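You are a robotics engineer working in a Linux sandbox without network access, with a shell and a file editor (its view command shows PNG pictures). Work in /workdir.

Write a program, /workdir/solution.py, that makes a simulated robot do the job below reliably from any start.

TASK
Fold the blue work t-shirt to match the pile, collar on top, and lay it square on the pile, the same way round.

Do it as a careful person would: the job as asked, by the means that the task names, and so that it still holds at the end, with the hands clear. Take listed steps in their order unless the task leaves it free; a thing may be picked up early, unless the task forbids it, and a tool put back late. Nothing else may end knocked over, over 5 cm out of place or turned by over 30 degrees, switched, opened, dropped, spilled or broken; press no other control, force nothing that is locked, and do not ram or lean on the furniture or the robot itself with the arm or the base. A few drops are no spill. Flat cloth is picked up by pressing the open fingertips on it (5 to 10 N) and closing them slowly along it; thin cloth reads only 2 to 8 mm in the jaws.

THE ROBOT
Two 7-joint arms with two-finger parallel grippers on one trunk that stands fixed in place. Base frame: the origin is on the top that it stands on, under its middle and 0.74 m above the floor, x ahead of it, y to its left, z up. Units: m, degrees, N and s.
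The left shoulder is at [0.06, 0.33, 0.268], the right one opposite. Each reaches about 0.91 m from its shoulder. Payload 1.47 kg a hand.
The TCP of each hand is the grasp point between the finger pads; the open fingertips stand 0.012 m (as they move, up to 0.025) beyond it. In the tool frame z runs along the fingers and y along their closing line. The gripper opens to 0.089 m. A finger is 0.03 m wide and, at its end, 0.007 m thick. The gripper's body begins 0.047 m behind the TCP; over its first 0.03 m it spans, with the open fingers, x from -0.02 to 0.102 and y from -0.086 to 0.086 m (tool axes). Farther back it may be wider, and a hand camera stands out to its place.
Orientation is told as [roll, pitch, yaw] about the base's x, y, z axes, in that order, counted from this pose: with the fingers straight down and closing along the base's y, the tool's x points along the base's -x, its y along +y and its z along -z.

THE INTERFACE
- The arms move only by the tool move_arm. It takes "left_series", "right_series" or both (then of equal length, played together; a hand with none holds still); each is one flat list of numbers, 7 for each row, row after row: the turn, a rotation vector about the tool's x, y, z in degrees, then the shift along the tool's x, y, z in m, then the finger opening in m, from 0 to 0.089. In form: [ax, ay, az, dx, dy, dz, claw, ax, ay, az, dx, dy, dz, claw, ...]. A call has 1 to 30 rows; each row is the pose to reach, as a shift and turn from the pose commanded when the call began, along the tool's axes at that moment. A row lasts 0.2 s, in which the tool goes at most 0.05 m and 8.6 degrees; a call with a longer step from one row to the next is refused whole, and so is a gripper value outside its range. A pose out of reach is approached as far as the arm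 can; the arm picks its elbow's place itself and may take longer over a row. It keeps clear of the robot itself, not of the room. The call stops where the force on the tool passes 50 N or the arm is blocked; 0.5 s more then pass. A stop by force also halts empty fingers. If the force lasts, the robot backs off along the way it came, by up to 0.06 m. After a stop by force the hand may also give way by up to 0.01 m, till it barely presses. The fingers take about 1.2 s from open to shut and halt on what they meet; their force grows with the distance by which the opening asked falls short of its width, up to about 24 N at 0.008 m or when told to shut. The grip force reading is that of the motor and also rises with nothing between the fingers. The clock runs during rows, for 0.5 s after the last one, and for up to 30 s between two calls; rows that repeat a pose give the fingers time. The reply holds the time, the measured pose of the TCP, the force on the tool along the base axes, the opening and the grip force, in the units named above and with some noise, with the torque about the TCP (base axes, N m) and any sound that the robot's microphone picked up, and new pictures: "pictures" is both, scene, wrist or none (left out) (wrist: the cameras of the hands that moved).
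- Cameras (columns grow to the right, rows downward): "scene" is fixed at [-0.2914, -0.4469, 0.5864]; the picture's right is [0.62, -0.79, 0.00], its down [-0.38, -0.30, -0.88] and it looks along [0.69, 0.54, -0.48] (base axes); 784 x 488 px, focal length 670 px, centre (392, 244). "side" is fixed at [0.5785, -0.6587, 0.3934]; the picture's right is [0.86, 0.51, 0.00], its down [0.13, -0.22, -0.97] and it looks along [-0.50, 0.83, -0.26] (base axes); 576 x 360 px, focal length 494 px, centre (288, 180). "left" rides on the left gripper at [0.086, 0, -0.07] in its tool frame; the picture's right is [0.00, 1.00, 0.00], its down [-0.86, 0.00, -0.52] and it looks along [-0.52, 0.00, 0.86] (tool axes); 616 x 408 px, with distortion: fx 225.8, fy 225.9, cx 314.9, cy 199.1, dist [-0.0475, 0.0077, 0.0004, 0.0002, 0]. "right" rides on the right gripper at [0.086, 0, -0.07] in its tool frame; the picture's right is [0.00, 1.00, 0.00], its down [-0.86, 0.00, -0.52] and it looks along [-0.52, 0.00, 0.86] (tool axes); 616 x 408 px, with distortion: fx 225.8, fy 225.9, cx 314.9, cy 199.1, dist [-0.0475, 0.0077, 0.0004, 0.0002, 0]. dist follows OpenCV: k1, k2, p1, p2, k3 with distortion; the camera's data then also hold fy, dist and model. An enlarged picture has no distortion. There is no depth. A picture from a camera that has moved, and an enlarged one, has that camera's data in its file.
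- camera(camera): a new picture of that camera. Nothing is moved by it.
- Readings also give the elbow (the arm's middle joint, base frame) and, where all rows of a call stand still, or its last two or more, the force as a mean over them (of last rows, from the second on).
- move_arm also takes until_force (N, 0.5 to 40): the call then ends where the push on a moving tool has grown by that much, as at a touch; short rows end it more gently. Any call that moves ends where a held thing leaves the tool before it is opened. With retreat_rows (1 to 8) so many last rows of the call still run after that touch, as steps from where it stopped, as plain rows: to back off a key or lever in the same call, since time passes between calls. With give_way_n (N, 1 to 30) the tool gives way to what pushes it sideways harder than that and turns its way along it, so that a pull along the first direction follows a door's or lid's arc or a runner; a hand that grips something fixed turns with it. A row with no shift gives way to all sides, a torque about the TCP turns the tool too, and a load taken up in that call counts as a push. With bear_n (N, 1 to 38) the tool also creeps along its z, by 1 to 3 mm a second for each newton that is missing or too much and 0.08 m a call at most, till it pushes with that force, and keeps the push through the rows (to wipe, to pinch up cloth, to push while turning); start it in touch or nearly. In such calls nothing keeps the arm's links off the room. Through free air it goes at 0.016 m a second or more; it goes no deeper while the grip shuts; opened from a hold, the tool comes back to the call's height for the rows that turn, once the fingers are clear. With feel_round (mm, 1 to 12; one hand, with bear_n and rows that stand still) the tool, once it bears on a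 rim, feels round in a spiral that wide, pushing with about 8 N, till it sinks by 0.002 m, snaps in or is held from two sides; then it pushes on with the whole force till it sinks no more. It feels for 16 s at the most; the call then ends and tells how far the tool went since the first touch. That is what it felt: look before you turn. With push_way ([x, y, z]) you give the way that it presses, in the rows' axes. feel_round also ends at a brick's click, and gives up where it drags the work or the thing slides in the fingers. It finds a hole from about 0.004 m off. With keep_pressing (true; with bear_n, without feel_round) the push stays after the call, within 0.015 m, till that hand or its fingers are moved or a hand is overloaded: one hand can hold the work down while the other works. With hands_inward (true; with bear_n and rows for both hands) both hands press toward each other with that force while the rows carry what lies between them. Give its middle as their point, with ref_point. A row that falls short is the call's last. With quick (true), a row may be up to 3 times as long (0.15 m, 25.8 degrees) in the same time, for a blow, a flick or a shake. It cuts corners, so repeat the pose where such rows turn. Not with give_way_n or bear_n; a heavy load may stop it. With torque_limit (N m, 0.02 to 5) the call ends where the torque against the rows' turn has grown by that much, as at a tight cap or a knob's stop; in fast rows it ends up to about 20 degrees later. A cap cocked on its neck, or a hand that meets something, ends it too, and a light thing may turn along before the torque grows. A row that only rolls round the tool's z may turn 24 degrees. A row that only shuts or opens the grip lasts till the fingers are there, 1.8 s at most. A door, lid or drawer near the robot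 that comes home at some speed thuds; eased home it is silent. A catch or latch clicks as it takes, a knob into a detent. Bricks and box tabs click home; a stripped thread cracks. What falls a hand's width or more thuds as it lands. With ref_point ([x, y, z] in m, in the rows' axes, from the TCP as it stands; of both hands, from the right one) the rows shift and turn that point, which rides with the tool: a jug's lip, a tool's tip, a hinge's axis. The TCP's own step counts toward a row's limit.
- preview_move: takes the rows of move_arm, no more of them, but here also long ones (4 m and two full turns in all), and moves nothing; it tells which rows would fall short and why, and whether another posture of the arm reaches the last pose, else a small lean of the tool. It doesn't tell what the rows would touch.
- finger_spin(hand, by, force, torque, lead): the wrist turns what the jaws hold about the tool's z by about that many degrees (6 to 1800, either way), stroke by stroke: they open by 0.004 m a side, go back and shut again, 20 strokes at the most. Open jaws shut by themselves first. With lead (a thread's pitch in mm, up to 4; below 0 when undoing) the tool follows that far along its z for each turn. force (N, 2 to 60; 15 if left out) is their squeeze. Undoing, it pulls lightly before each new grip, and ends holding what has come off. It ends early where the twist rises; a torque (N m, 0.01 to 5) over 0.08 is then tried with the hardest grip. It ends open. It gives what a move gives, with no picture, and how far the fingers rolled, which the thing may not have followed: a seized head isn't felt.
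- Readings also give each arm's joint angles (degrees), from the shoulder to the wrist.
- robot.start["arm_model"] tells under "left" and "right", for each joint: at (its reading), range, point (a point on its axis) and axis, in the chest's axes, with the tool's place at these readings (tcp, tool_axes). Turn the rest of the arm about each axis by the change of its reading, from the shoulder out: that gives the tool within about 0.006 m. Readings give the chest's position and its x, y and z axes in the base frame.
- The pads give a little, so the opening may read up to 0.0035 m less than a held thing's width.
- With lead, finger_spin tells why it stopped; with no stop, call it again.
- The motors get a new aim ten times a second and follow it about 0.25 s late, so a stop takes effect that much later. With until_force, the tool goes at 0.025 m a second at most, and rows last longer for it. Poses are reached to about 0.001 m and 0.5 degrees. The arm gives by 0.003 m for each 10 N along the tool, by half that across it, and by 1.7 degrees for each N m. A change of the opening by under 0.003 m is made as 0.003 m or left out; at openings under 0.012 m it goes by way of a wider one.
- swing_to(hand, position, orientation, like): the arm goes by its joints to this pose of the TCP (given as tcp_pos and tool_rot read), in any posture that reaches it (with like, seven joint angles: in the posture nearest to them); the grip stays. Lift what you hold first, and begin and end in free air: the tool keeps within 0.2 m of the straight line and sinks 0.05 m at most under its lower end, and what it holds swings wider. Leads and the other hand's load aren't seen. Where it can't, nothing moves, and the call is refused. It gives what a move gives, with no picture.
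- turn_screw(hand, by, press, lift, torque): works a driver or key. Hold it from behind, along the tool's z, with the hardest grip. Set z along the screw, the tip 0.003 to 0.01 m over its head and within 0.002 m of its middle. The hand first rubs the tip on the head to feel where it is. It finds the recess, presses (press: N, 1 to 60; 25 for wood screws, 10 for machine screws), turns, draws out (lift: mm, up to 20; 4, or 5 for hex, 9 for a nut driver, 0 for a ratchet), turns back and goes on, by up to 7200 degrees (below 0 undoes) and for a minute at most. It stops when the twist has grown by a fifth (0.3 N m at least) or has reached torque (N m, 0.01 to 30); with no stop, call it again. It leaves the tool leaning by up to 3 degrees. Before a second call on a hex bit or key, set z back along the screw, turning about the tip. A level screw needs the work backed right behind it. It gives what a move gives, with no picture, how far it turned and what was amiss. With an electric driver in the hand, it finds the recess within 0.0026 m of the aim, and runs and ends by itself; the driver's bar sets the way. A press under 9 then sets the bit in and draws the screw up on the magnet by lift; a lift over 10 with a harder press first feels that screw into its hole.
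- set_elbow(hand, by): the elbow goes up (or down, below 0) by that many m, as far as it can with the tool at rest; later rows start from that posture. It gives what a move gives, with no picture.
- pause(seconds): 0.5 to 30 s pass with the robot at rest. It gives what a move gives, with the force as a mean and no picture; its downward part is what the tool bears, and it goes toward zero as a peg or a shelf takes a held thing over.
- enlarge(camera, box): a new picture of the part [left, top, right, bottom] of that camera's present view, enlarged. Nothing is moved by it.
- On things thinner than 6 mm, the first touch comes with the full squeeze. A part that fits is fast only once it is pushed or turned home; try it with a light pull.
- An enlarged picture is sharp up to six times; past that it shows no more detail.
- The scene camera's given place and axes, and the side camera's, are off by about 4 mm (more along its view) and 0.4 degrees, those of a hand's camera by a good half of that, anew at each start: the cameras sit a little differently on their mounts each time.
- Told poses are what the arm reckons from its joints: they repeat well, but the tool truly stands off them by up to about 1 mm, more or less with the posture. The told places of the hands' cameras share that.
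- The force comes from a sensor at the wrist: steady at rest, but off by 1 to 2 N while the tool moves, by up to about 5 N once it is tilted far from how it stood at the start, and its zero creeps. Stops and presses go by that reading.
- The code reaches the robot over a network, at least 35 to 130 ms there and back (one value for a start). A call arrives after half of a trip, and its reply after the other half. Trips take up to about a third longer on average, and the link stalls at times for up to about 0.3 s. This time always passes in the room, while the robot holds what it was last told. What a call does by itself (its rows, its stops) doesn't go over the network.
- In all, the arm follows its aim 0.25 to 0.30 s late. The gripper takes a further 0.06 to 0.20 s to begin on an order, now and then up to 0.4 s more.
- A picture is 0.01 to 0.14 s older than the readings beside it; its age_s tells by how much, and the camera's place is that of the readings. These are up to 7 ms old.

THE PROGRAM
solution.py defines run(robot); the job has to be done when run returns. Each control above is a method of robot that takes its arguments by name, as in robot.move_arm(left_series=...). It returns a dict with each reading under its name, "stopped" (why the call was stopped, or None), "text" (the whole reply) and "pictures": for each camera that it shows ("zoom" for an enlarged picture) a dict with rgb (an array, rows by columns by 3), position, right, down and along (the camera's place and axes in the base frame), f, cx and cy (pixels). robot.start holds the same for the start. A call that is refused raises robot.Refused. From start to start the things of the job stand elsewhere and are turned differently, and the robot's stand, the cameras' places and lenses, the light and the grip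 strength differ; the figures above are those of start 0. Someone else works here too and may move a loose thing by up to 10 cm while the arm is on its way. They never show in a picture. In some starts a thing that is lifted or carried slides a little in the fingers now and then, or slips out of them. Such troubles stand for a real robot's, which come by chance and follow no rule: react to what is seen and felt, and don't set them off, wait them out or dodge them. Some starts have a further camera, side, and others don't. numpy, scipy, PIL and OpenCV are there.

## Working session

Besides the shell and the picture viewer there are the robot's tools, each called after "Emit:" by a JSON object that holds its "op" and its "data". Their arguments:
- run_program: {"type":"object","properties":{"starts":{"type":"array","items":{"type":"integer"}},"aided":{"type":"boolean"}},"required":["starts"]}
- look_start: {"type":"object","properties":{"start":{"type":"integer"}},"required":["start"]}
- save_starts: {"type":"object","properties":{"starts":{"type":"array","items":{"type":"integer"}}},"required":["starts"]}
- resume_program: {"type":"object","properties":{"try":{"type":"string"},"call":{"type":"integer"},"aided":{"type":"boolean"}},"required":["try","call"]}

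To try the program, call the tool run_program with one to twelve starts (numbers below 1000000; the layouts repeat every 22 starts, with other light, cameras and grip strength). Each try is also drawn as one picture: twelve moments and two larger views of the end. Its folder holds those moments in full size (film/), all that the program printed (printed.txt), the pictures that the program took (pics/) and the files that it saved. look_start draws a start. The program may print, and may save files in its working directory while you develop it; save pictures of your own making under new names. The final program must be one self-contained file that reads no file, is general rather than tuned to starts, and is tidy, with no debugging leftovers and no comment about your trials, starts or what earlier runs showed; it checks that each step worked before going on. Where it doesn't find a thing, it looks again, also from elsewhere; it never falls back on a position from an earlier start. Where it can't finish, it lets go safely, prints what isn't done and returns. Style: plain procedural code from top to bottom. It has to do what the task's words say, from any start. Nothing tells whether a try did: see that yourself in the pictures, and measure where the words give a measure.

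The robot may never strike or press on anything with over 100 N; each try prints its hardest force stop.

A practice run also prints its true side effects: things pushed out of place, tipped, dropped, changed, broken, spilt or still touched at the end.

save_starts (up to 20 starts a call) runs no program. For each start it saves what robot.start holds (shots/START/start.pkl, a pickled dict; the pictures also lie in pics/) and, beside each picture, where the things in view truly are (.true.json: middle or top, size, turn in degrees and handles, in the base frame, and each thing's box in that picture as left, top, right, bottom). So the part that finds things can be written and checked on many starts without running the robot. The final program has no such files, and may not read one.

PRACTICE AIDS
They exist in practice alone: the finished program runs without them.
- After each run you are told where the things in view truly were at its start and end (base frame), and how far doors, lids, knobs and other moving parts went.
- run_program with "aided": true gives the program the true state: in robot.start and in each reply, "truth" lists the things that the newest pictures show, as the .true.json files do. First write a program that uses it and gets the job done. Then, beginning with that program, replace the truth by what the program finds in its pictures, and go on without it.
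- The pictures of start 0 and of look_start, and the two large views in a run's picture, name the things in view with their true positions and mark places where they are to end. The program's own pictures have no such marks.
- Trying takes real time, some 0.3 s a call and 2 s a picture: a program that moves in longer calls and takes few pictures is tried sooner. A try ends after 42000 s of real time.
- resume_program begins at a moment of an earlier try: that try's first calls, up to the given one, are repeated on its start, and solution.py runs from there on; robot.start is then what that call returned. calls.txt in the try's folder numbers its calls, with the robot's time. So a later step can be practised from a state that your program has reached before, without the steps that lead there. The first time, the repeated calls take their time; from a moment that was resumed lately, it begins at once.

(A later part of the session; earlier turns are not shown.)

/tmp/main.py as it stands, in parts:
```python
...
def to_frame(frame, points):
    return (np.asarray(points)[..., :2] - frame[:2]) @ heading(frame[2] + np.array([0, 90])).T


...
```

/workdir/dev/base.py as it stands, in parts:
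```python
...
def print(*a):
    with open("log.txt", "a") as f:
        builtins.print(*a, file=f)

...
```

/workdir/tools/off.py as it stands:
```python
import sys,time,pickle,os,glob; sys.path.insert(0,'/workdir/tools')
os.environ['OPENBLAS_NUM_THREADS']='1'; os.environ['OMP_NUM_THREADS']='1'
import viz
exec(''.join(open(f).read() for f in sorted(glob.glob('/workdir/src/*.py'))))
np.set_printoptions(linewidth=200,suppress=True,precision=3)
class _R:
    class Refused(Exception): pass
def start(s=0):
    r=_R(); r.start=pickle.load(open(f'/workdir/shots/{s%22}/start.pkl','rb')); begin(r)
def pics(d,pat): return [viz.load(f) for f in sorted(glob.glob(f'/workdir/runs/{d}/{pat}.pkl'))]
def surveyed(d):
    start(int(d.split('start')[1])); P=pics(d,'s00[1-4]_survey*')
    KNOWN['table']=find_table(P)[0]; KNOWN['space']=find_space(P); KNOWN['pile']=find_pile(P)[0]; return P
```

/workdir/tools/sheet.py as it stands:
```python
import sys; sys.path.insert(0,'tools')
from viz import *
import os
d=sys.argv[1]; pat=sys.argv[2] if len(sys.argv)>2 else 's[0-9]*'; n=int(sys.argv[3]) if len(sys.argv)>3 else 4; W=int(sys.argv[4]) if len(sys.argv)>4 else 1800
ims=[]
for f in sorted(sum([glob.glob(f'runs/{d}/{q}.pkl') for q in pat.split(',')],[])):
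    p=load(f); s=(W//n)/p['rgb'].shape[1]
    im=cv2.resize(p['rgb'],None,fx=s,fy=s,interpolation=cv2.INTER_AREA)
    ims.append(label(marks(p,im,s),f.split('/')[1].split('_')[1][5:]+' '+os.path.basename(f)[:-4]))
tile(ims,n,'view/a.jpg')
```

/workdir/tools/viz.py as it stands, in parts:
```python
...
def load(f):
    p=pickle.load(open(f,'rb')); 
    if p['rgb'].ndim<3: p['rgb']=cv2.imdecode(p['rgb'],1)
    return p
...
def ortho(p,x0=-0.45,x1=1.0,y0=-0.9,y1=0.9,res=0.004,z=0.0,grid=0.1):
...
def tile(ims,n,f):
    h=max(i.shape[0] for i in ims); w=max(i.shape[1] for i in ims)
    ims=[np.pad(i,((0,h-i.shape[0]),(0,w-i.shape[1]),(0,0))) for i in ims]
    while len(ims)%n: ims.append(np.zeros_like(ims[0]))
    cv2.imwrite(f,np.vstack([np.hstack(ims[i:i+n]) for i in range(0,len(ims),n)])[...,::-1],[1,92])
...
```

View /workdir/view/b.jpg

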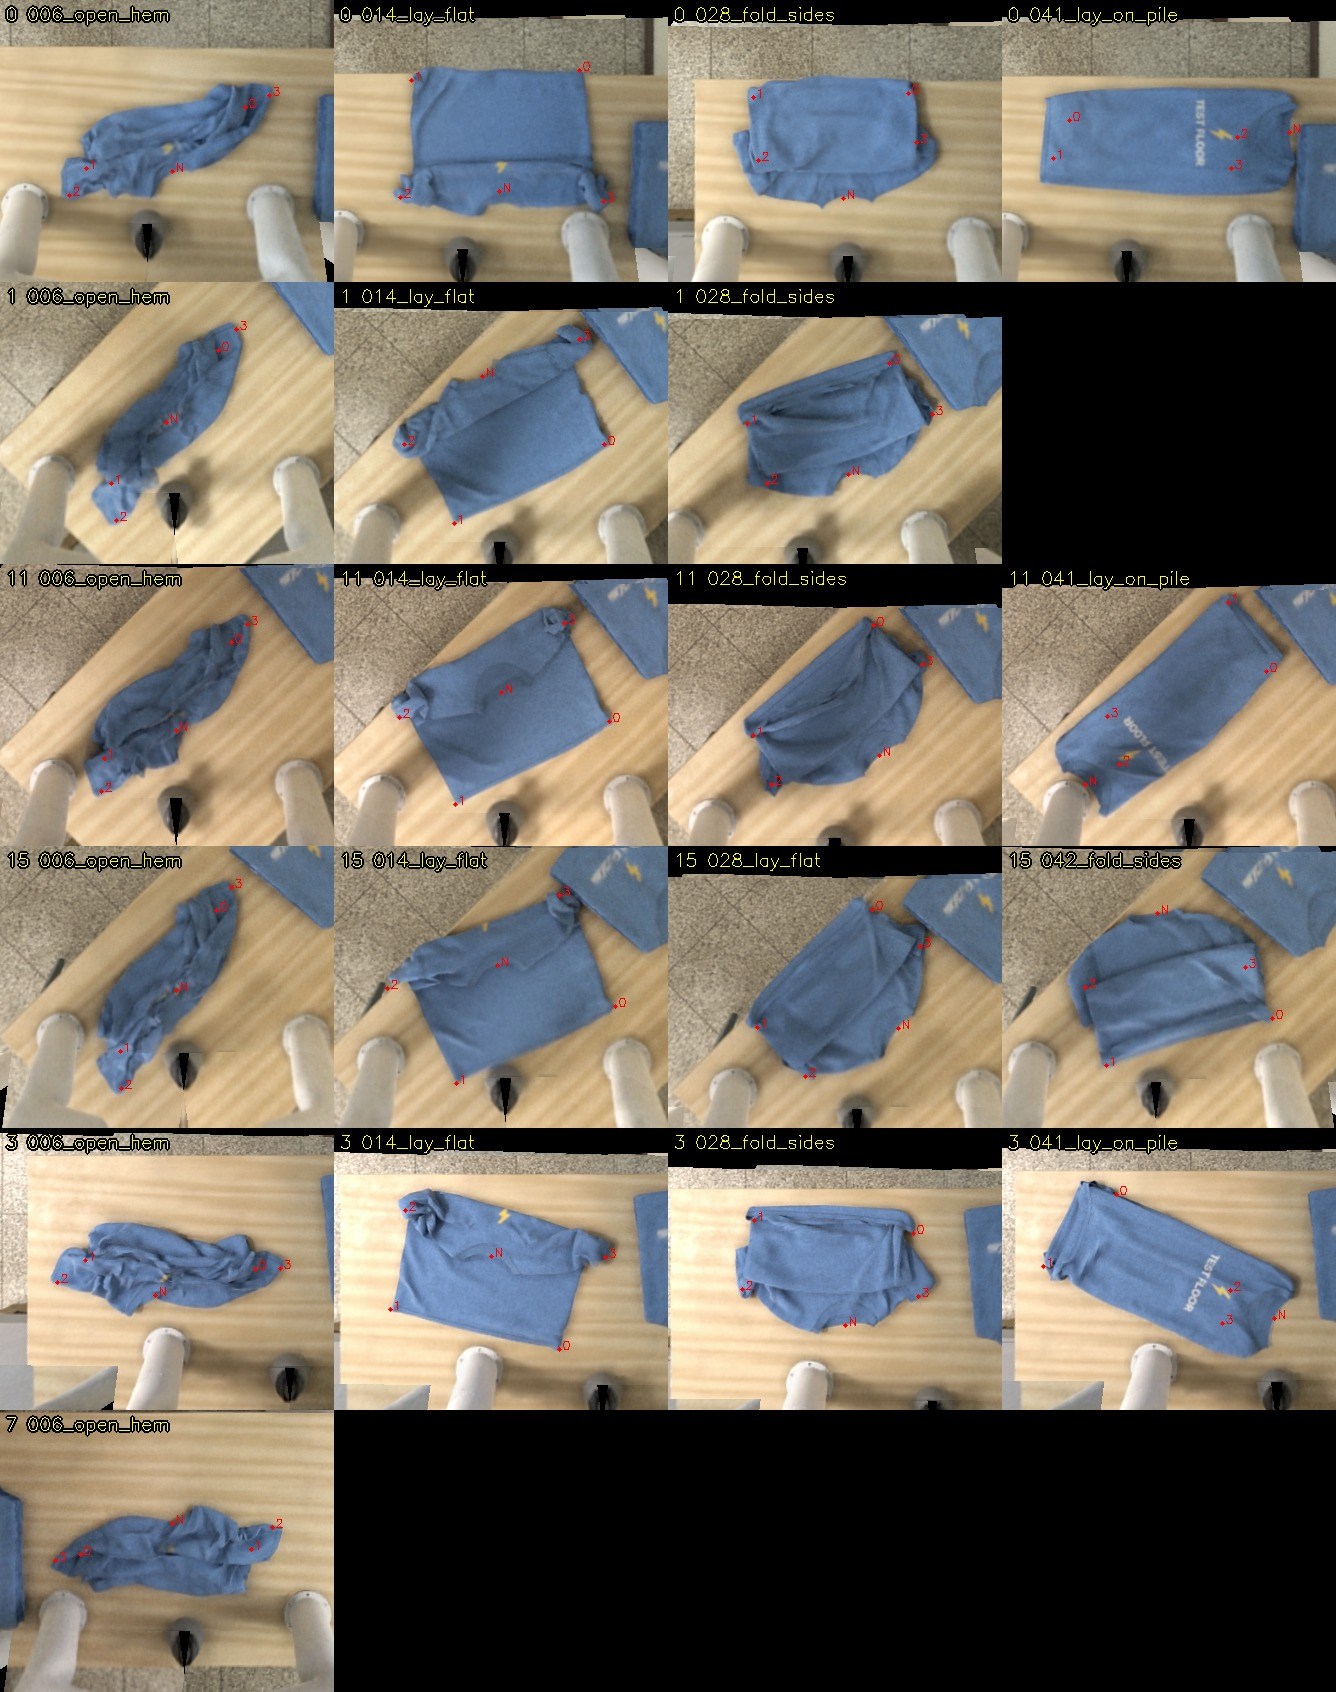

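```bash
cd /workdir && ls runs/017_start3/*.pkl | tail -9; tail -4 runs/017_start7/calls.txt; python3 - <<'E'
import sys; sys.path.insert(0,'tools')
from viz import *
ims=[cv2.imread('runs/017_start7/film.png')[600:,:640,::-1],cv2.imread('runs/017_start7/film.png')[600:,640:,::-1]]
fs=sorted(glob.glob('runs/017_start3/s*.pkl'))[-5:]
for f in fs[:-1]: ims.append(cv2.resize(load(f)['rgb'],(640,400)))
ims.append(ortho(load(fs[-1]),.12,.62,-.6,.1,.00125,.07,0))
ims+=[cv2.imread('runs/017_start3/film.png')[600:,:640,::-1]]
tile(ims,3,'view/a.jpg')
E
```

```text
runs/017_start3/s041_lay_on_pile_leftT.pkl
runs/017_start3/s042_lay_on_pile_rightT.pkl
runs/017_start3/s043_lay_on_pile_left.pkl
runs/017_start3/s044_lay_on_pile_right.pkl
runs/017_start3/s045_lay_on_pile_z43_scene.pkl
runs/017_start3/s046_lay_on_pile_z43_side.pkl
runs/017_start3/s047_lay_on_pile_z09_scene.pkl
runs/017_start3/s048_lay_on_pile_z09_side.pkl
runs/017_start3/s049_lay_on_pile_rightT.pkl
24 60.8 s camera
25 61.0 s camera
26 63.5 s move_arm
27 67.1 s move_arm
```

View /workdir/view/a.jpg

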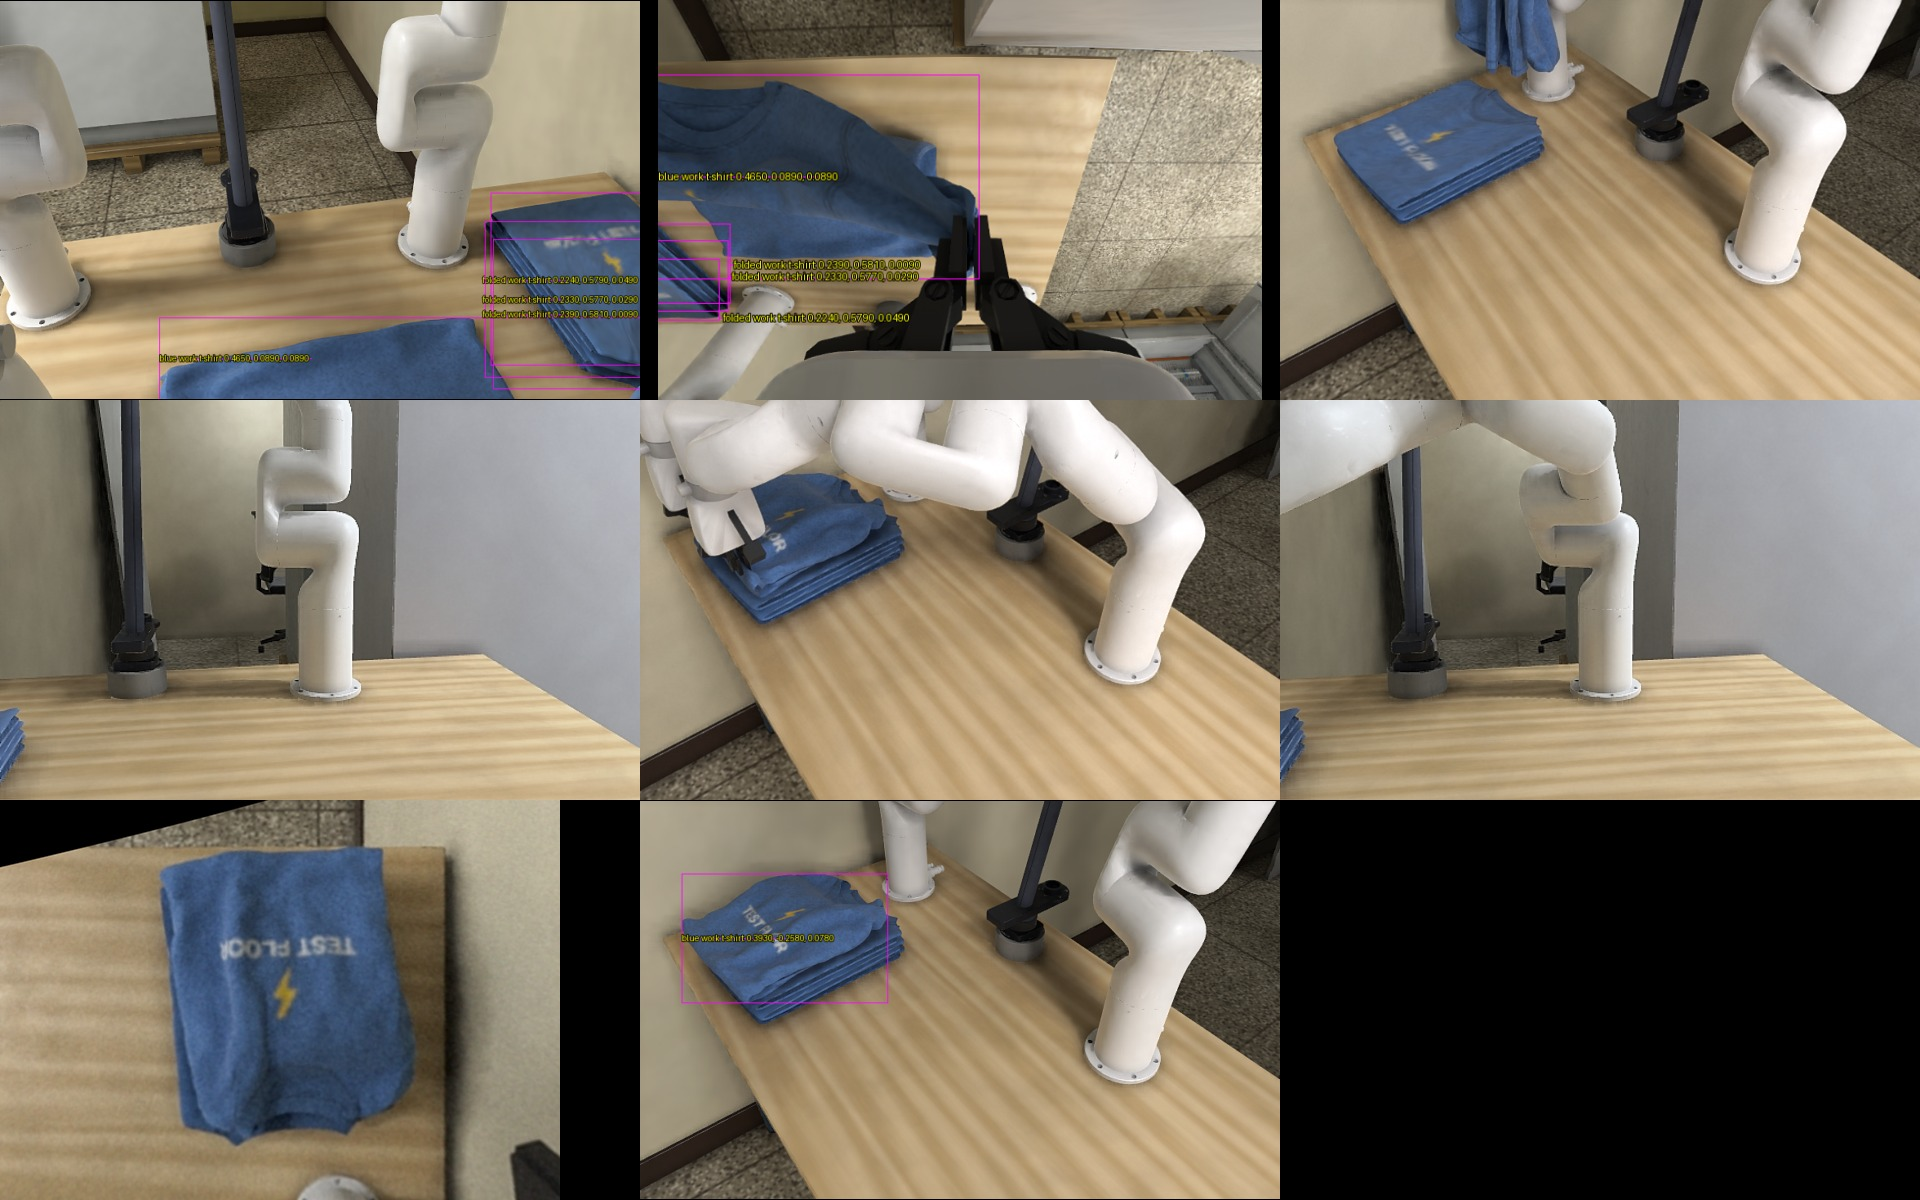

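```bash
cd /workdir && python3 tools/tops.py '017_start[03],017_start11' .0014 'fold_sides|on_pile' 3; cat > /tmp/t.py <<'E'
exec(open('/workdir/tools/off.py').read())
ims=[]
for s in (7,15,0):
    K,sp,_=pickle.load(open(sorted(glob.glob(f'runs/017_start{s}/known_1[35].pk'))[0],'rb')); P=pics(f'017_start{s}','s00[1-4]*')
    im=viz.ortho(P[3],-.5,1.1,-1,1,.004); sp=cv2.resize(np.float32(sp),None,fx=.5,fy=.5)[::-1,::-1]
    cs,_=cv2.findContours(np.uint8(sp>0),cv2.RETR_LIST,cv2.CHAIN_APPROX_NONE); cv2.drawContours(im,cs,-1,(0,255,0),1); ims.append(im)
ims+=[cv2.resize(p['rgb'],(500,312)) for p in pics('017_start11','*lay_flat_z*side')+pics('017_start11','*fold_sides_z*side')]
viz.tile(ims,4,'view/a.jpg')
E
python3 /tmp/t.py
```

```text
(no output)
```

View /workdir/view/b.jpg

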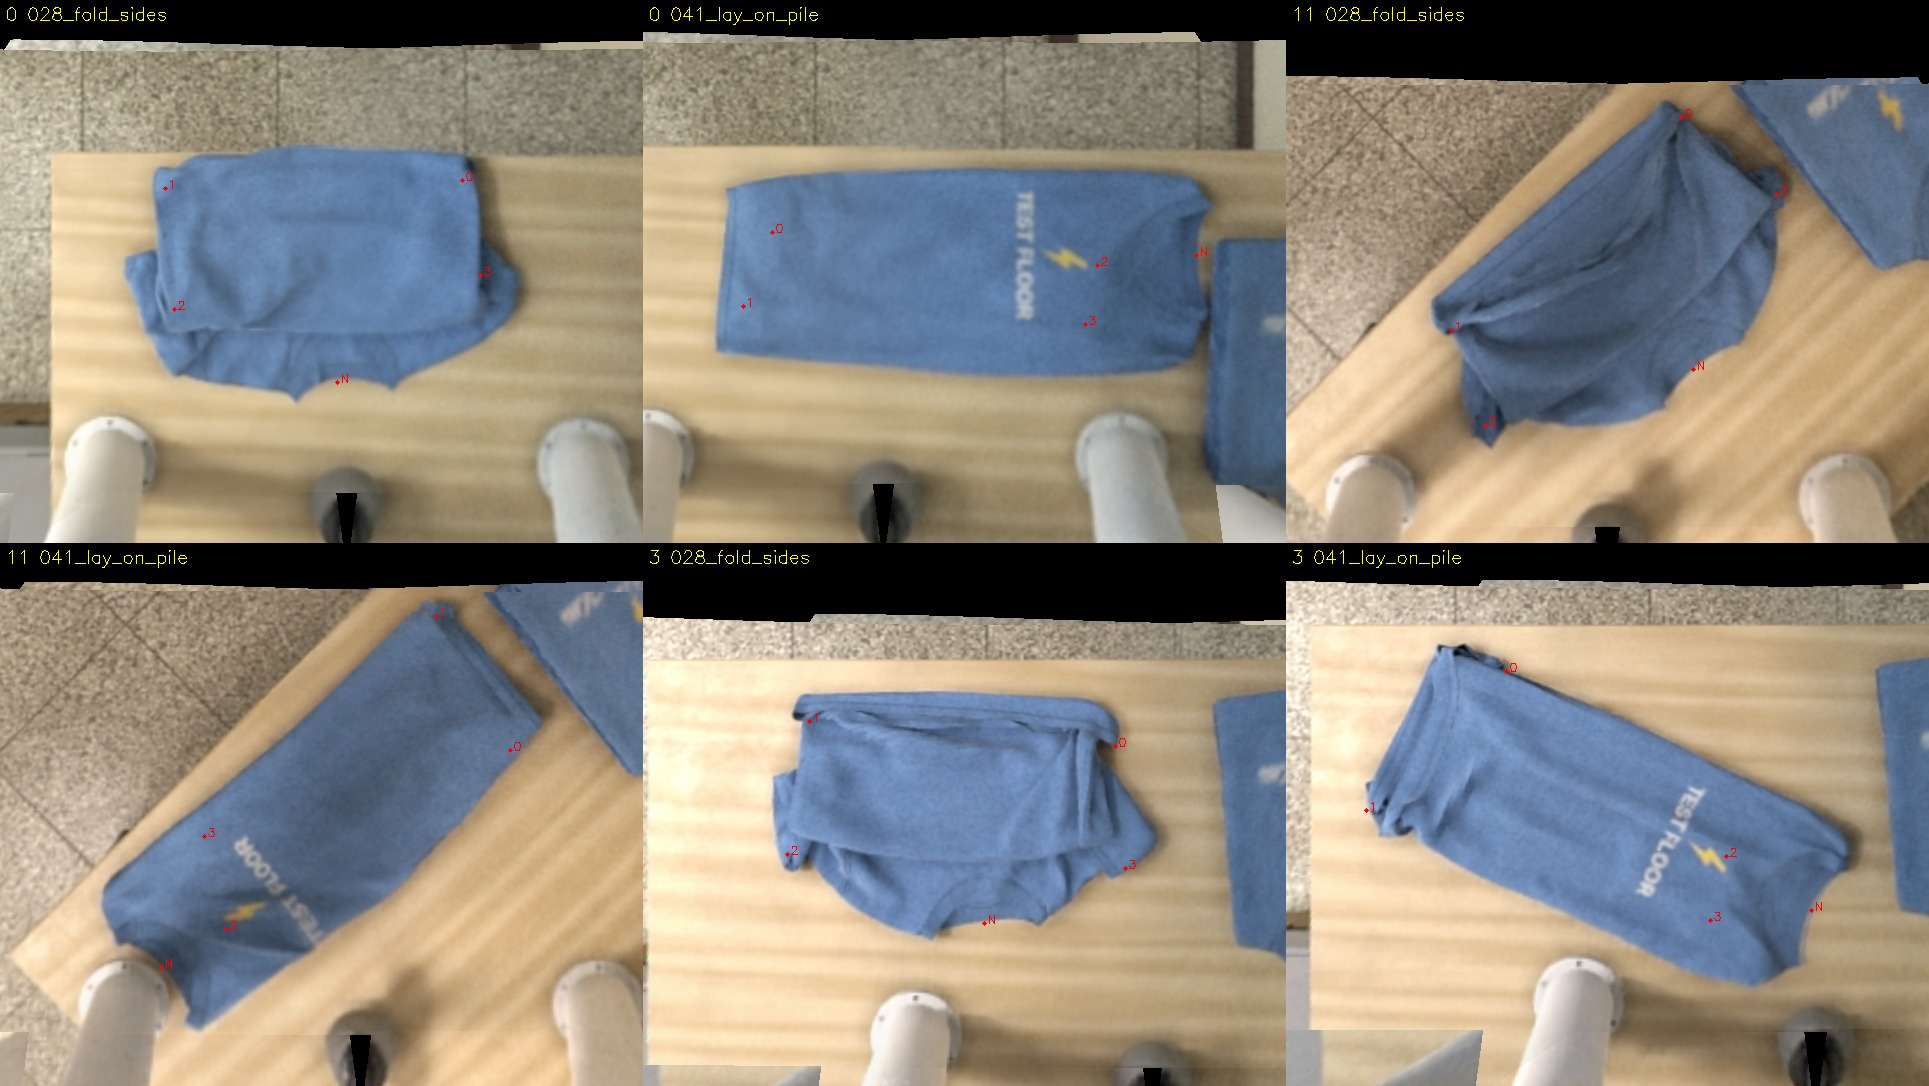

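View /workdir/view/a.jpg

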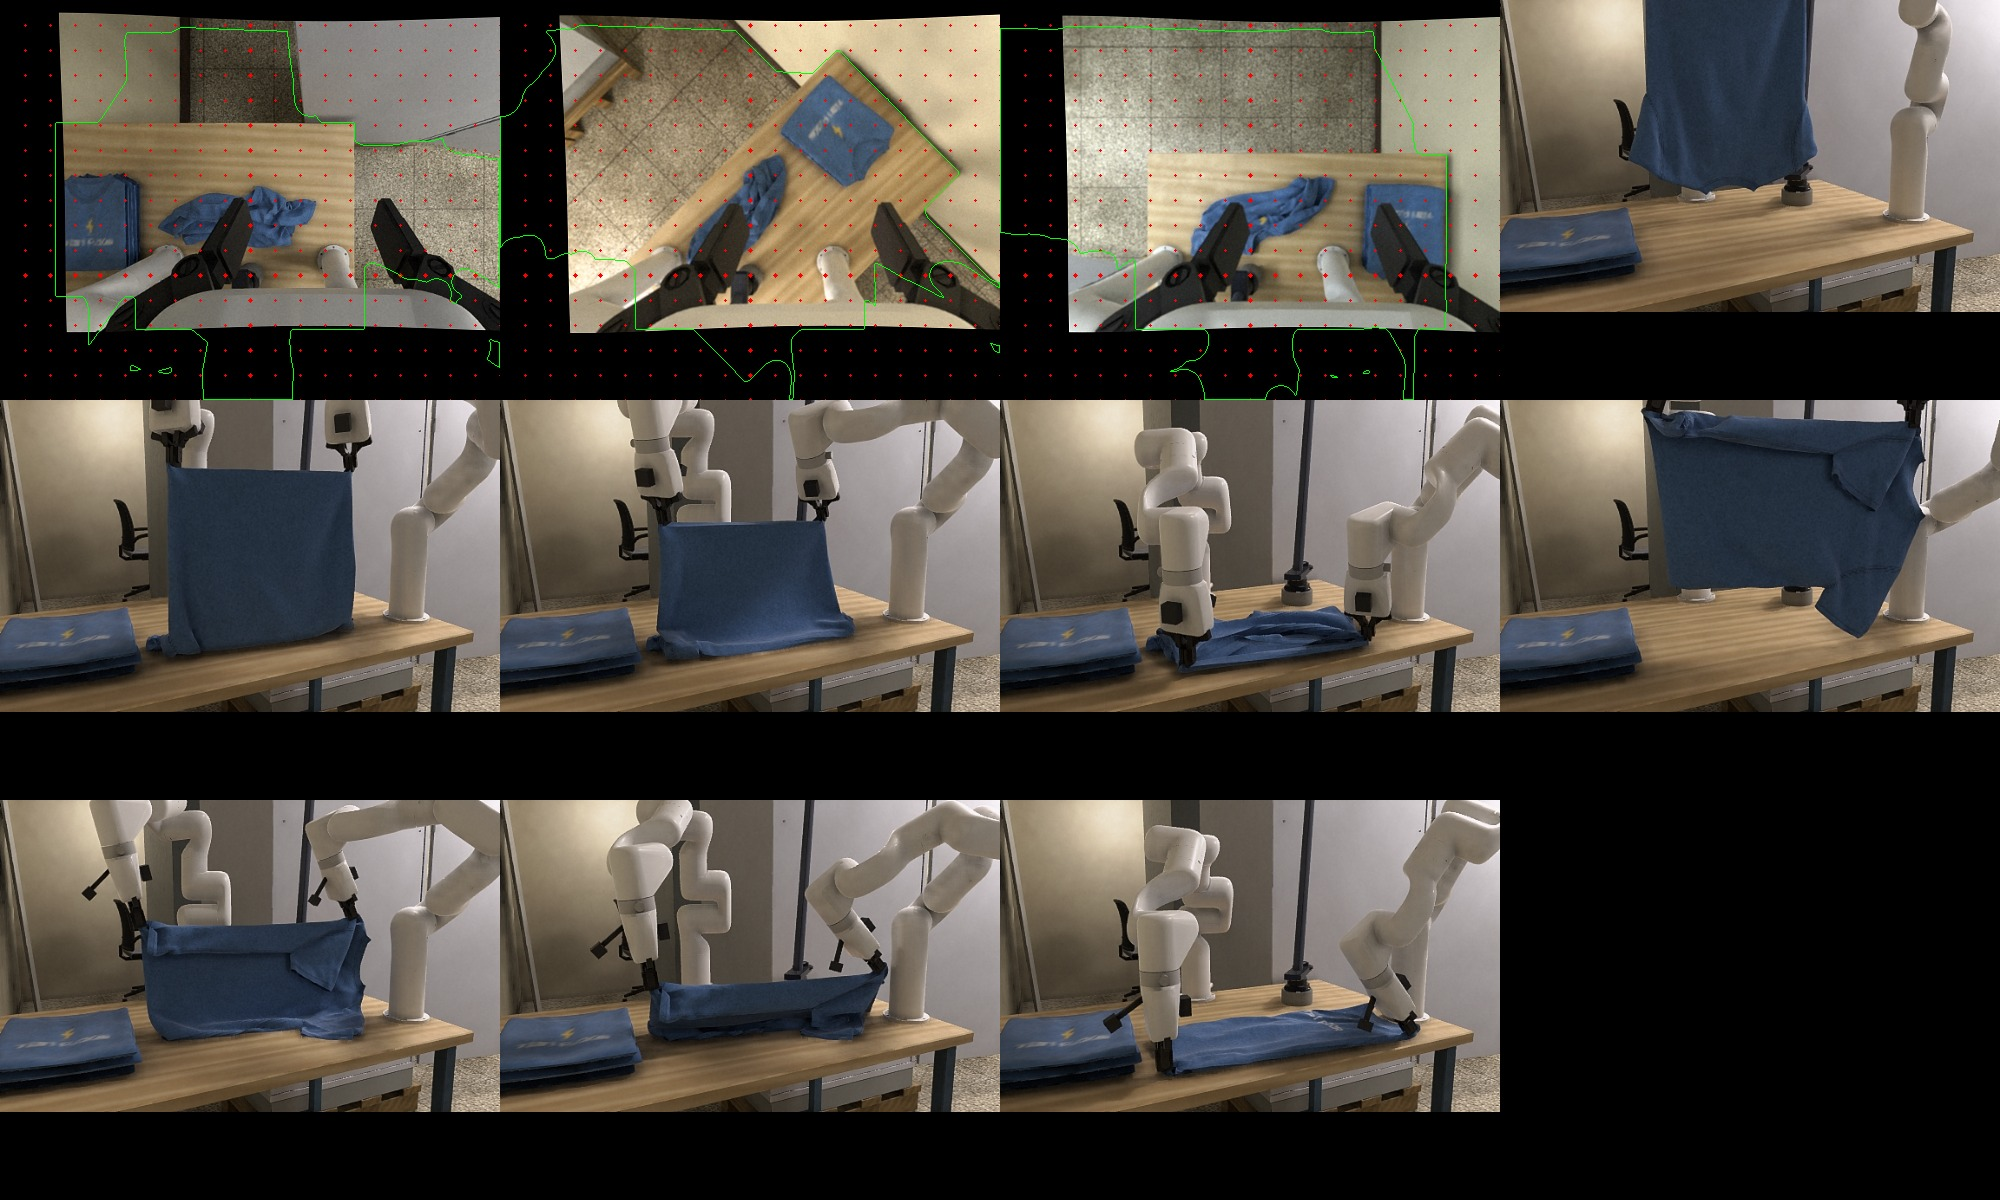

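```bash
cd /workdir && ls runs/014_start7/*.pkl runs/013_start7/*.pkl runs/012_start7/*.pkl | tr '\n' ' ' | sed 's/runs\///g'; python3 tools/sheet.py '014_start7' 's[0-9]*' 6 2000
```

```text
012_start7/s01_above_left.pkl 012_start7/s02_above_right.pkl 012_start7/s03_tent_scene.pkl 012_start7/s04_tent_side.pkl 012_start7/s05_tent_scene.pkl 012_start7/s06_tent_side.pkl 012_start7/s07_tent_scene.pkl 012_start7/s08_tent_side.pkl 012_start7/s09_pack_top.pkl 012_start7/s10_above_left.pkl 012_start7/s11_above_right.pkl 012_start7/s12_up_scene.pkl 012_start7/s13_up_scene.pkl 012_start7/s14_up_side.pkl 012_start7/s15_turned_scene.pkl 012_start7/s16_turned_side.pkl 012_start7/s17_turned_left.pkl 012_start7/s18_laid_top.pkl 012_start7/s19_laid_scene.pkl 012_start7/s20_above_left.pkl 012_start7/s21_dragged_top.pkl 012_start7/s22_dragged_scene.pkl 012_start7/s23_dragged_side.pkl 013_start7/s01_tent_scene.pkl 013_start7/s02_tent_side.pkl 013_start7/s03_tent_scene.pkl 013_start7/s04_pack_top.pkl 013_start7/s05_above_left.pkl 013_start7/s06_above_right.pkl 013_start7/s07_up_scene.pkl 013_start7/s08_up_side.pkl 013_start7/s09_turned_scene.pkl 013_start7/s10_turned_side.pkl 013_start7/s11_turned_left.pkl 013_start7/s12_down_scene.pkl 013_start7/s13_down_left.pkl 013_start7/s14_laid_top.pkl 013_start7/s15_laid_scene.pkl 013_start7/s16_above_left.pkl 013_start7/s17_dragged_top.pkl 013_start7/s18_dragged_side.pkl 013_start7/s19_above_left.pkl 013_start7/s20_side_scene.pkl 013_start7/s21_side_side.pkl 013_start7/s22_climb_scene.pkl 013_start7/s23_climb_side.pkl 013_start7/s24_on_scene.pkl 013_start7/s25_on_side.pkl 013_start7/s26_pile_top.pkl 013_start7/s27_end_scene.pkl 013_start7/s28_end_side.pkl 014_start7/s01_above_left.pkl 014_start7/s02_above_right.pkl 014_start7/s03_hang_scene.pkl 014_start7/s04_hang_side.pkl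 014_start7/s05_hang_left.pkl 014_start7/s06_there_scene.pkl 014_start7/s07_there_side.pkl 014_start7/s08_half_scene.pkl 014_start7/s09_half_side.pkl 014_start7/s10_down_scene.pkl 014_start7/s11_down_side.pkl 014_start7/s12_down_left.pkl 014_start7/s13_down_right.pkl 014_start7/s14_drag_scene.pkl 014_start7/s15_drag_side.pkl 014_start7/s16_laid_top.pkl 014_start7/s17_laid_side.pkl 014_start7/s18_slid_left.pkl 014_start7/s19_slid_scene.pkl 014_start7/s20_slid_top.pkl 014_start7/s21_slid_side.pkl 
```

View /workdir/view/a.jpg

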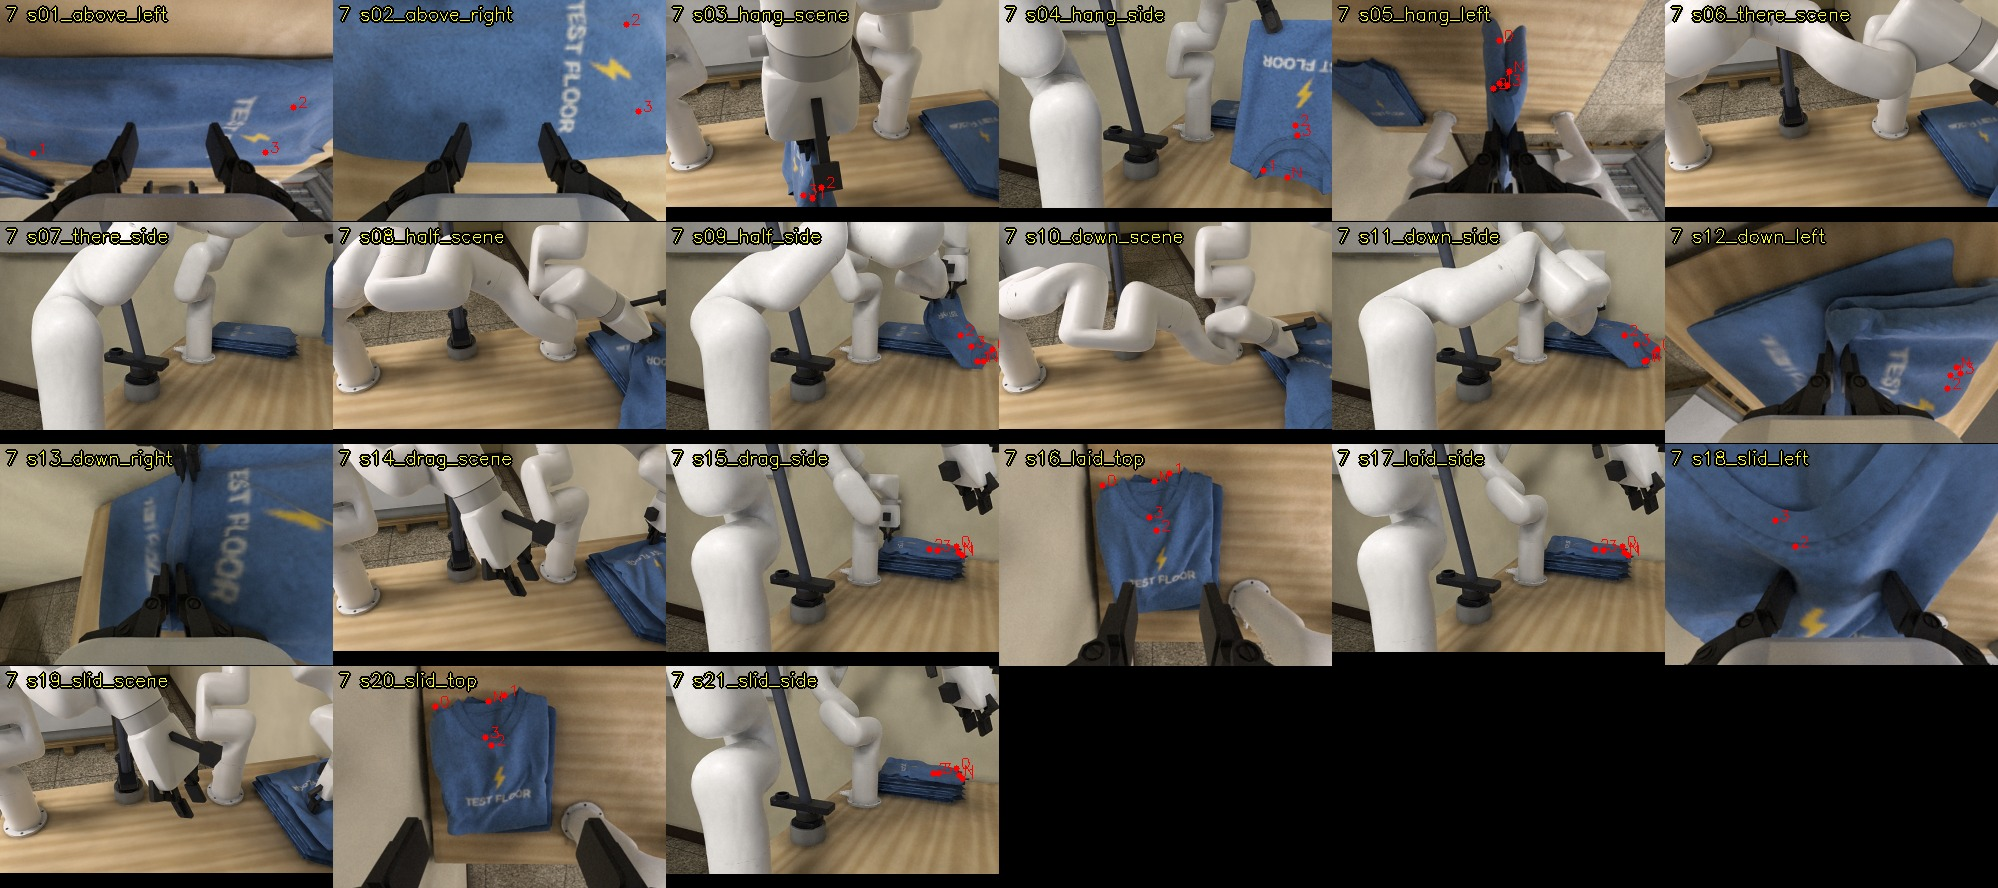

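```bash
cd /workdir && cat > /tmp/t.py <<'E'
exec(open('/workdir/tools/off.py').read())
for s,f in {0:(.106,.002,0),1:(.124,-.148,20),11:(.184,-.148,40),15:(.166,-.124,45),3:(.16,.302,-5)}.items():
    f=np.array(f); print(s)
    for g in sorted(glob.glob(f'runs/017_start{s}/s0[12]*.pkl')):
        p=viz.load(g)
        if ('lay_flat_z' in g or '028' in g):
            for t in p['truth'] or []:
                if t['name'].startswith('blue'):
                    P=np.array(t['own_corners']+[t['neck']]); print('  ',g[-16:-4],*np.c_[to_frame(f,P),P[:,2]][[0,1,4]])
E
python3 /tmp/t.py | awk '!/side/ || 1' | head -60; python3 tools/sheet.py '017_start1[15]' 's02[0-1]*' 2 1400
```

```text
0
   at_z70_scene [ 0.066 -0.18   0.666] [0.014 0.241 0.676] [ 0.02  -0.008  0.085]
   lat_z70_side [ 0.067 -0.18   0.667] [0.014 0.241 0.676] [ 0.007 -0.008  0.085]
   at_z41_scene [ 0.301 -0.179  0.353] [0.247 0.254 0.4  ] [0.067 0.009 0.002]
   lat_z41_side [ 0.3   -0.179  0.353] [0.247 0.254 0.4  ] [0.067 0.009 0.002]
   at_z28_scene [ 0.172 -0.18   0.217] [0.123 0.253 0.285] [0.067 0.009 0.002]
   lat_z28_side [ 0.173 -0.18   0.218] [0.123 0.253 0.285] [0.067 0.009 0.002]
   at_z01_scene [ 0.351 -0.167  0.002] [0.333 0.247 0.009] [0.066 0.009 0.002]
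   lat_z01_side [ 0.351 -0.167  0.002] [0.333 0.247 0.009] [0.066 0.009 0.002]
   _sides_leftT [ 0.349 -0.165  0.002] [0.337 0.252 0.002] [0.066 0.01  0.002]
1
   at_z70_scene [ 0.019 -0.231  0.7  ] [-0.01   0.211  0.679] [ 0.029 -0.014  0.099]
   lat_z70_side [ 0.021 -0.23   0.7  ] [-0.01   0.211  0.68 ] [ 0.044 -0.013  0.099]
   at_z40_scene [ 0.255 -0.228  0.395] [0.227 0.209 0.398] [ 0.096 -0.008  0.002]
   lat_z40_side [ 0.254 -0.229  0.396] [0.227 0.209 0.398] [ 0.096 -0.008  0.002]
   at_z28_scene [ 0.125 -0.222  0.27 ] [0.103 0.208 0.28 ] [ 0.096 -0.008  0.002]
   lat_z28_side [ 0.125 -0.222  0.27 ] [0.103 0.208 0.28 ] [ 0.096 -0.008  0.002]
   at_z01_scene [ 0.345 -0.225  0.009] [0.323 0.21  0.024] [ 0.095 -0.008  0.002]
   lat_z01_side [ 0.345 -0.225  0.009] [0.323 0.21  0.024] [ 0.095 -0.008  0.002]
   _sides_leftT [ 0.339 -0.215  0.006] [0.32  0.2   0.015] [ 0.095 -0.008  0.002]
11
   at_z70_scene [ 0.003 -0.228  0.701] [-0.013  0.237  0.69 ] [ 0.015 -0.021  0.094]
   lat_z70_side [ 0.003 -0.228  0.701] [-0.013  0.237  0.689] [ 0.016 -0.021  0.094]
   at_z40_scene [ 0.245 -0.22   0.403] [0.225 0.212 0.405] [ 0.06  -0.015  0.003]
   lat_z40_side [ 0.245 -0.22   0.403] [0.225 0.212 0.404] [ 0.06  -0.015  0.003]
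   at_z28_scene [ 0.12  -0.221  0.27 ] [0.103 0.211 0.288] [ 0.06  -0.015  0.003]
   lat_z28_side [ 0.12  -0.221  0.27 ] [0.103 0.211 0.288] [ 0.06  -0.015  0.003]
   at_z02_scene [ 0.343 -0.234  0.028] [0.319 0.218 0.025] [ 0.06  -0.015  0.003]
   lat_z02_side [ 0.343 -0.234  0.027] [0.319 0.218 0.025] [ 0.06  -0.015  0.003]
   _sides_leftT [ 0.341 -0.229  0.026] [0.321 0.21  0.03 ] [ 0.06  -0.015  0.003]
15
   at_z70_scene [ 0.017 -0.226  0.685] [-0.012  0.227  0.719] [ 0.008 -0.037  0.099]
   lat_z70_side [ 0.018 -0.227  0.685] [-0.012  0.227  0.719] [ 0.011 -0.037  0.098]
   at_z40_scene [ 0.247 -0.223  0.386] [0.228 0.221 0.409] [ 0.055 -0.038  0.002]
   lat_z40_side [ 0.247 -0.223  0.386] [0.228 0.221 0.41 ] [ 0.055 -0.038  0.002]
   at_z28_scene [ 0.114 -0.218  0.264] [0.105 0.225 0.292] [ 0.056 -0.037  0.002]
   lat_z28_side [ 0.114 -0.218  0.264] [0.105 0.225 0.292] [ 0.056 -0.037  0.002]
   at_z02_scene [ 0.33  -0.222  0.017] [0.322 0.226 0.017] [ 0.056 -0.037  0.002]
   lat_z02_side [ 0.33  -0.222  0.017] [0.322 0.226 0.017] [ 0.056 -0.037  0.002]
   y_flat_leftT [ 0.332 -0.214  0.025] [0.326 0.23  0.022] [ 0.056 -0.037  0.002]
3
   at_z70_scene [-0.005 -0.231  0.68 ] [-0.009  0.213  0.716] [ 0.04  -0.07   0.092]
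   lat_z70_side [-0.005 -0.231  0.68 ] [-0.009  0.213  0.716] [ 0.048 -0.072  0.093]
   at_z40_scene [ 0.229 -0.242  0.407] [0.233 0.219 0.409] [ 0.063 -0.06   0.002]
   lat_z40_side [ 0.229 -0.242  0.407] [0.233 0.219 0.409] [ 0.063 -0.06   0.002]
   at_z28_scene [ 0.105 -0.241  0.296] [0.108 0.216 0.29 ] [ 0.063 -0.06   0.002]
   lat_z28_side [ 0.106 -0.241  0.297] [0.108 0.216 0.29 ] [ 0.063 -0.06   0.002]
   at_z01_scene [ 0.326 -0.24   0.026] [0.327 0.217 0.016] [ 0.064 -0.061  0.002]
   lat_z01_side [ 0.326 -0.24   0.026] [0.326 0.217 0.016] [ 0.064 -0.061  0.002]
   _sides_leftT [ 0.326 -0.222  0.013] [0.323 0.208 0.026] [ 0.064 -0.061  0.002]
```

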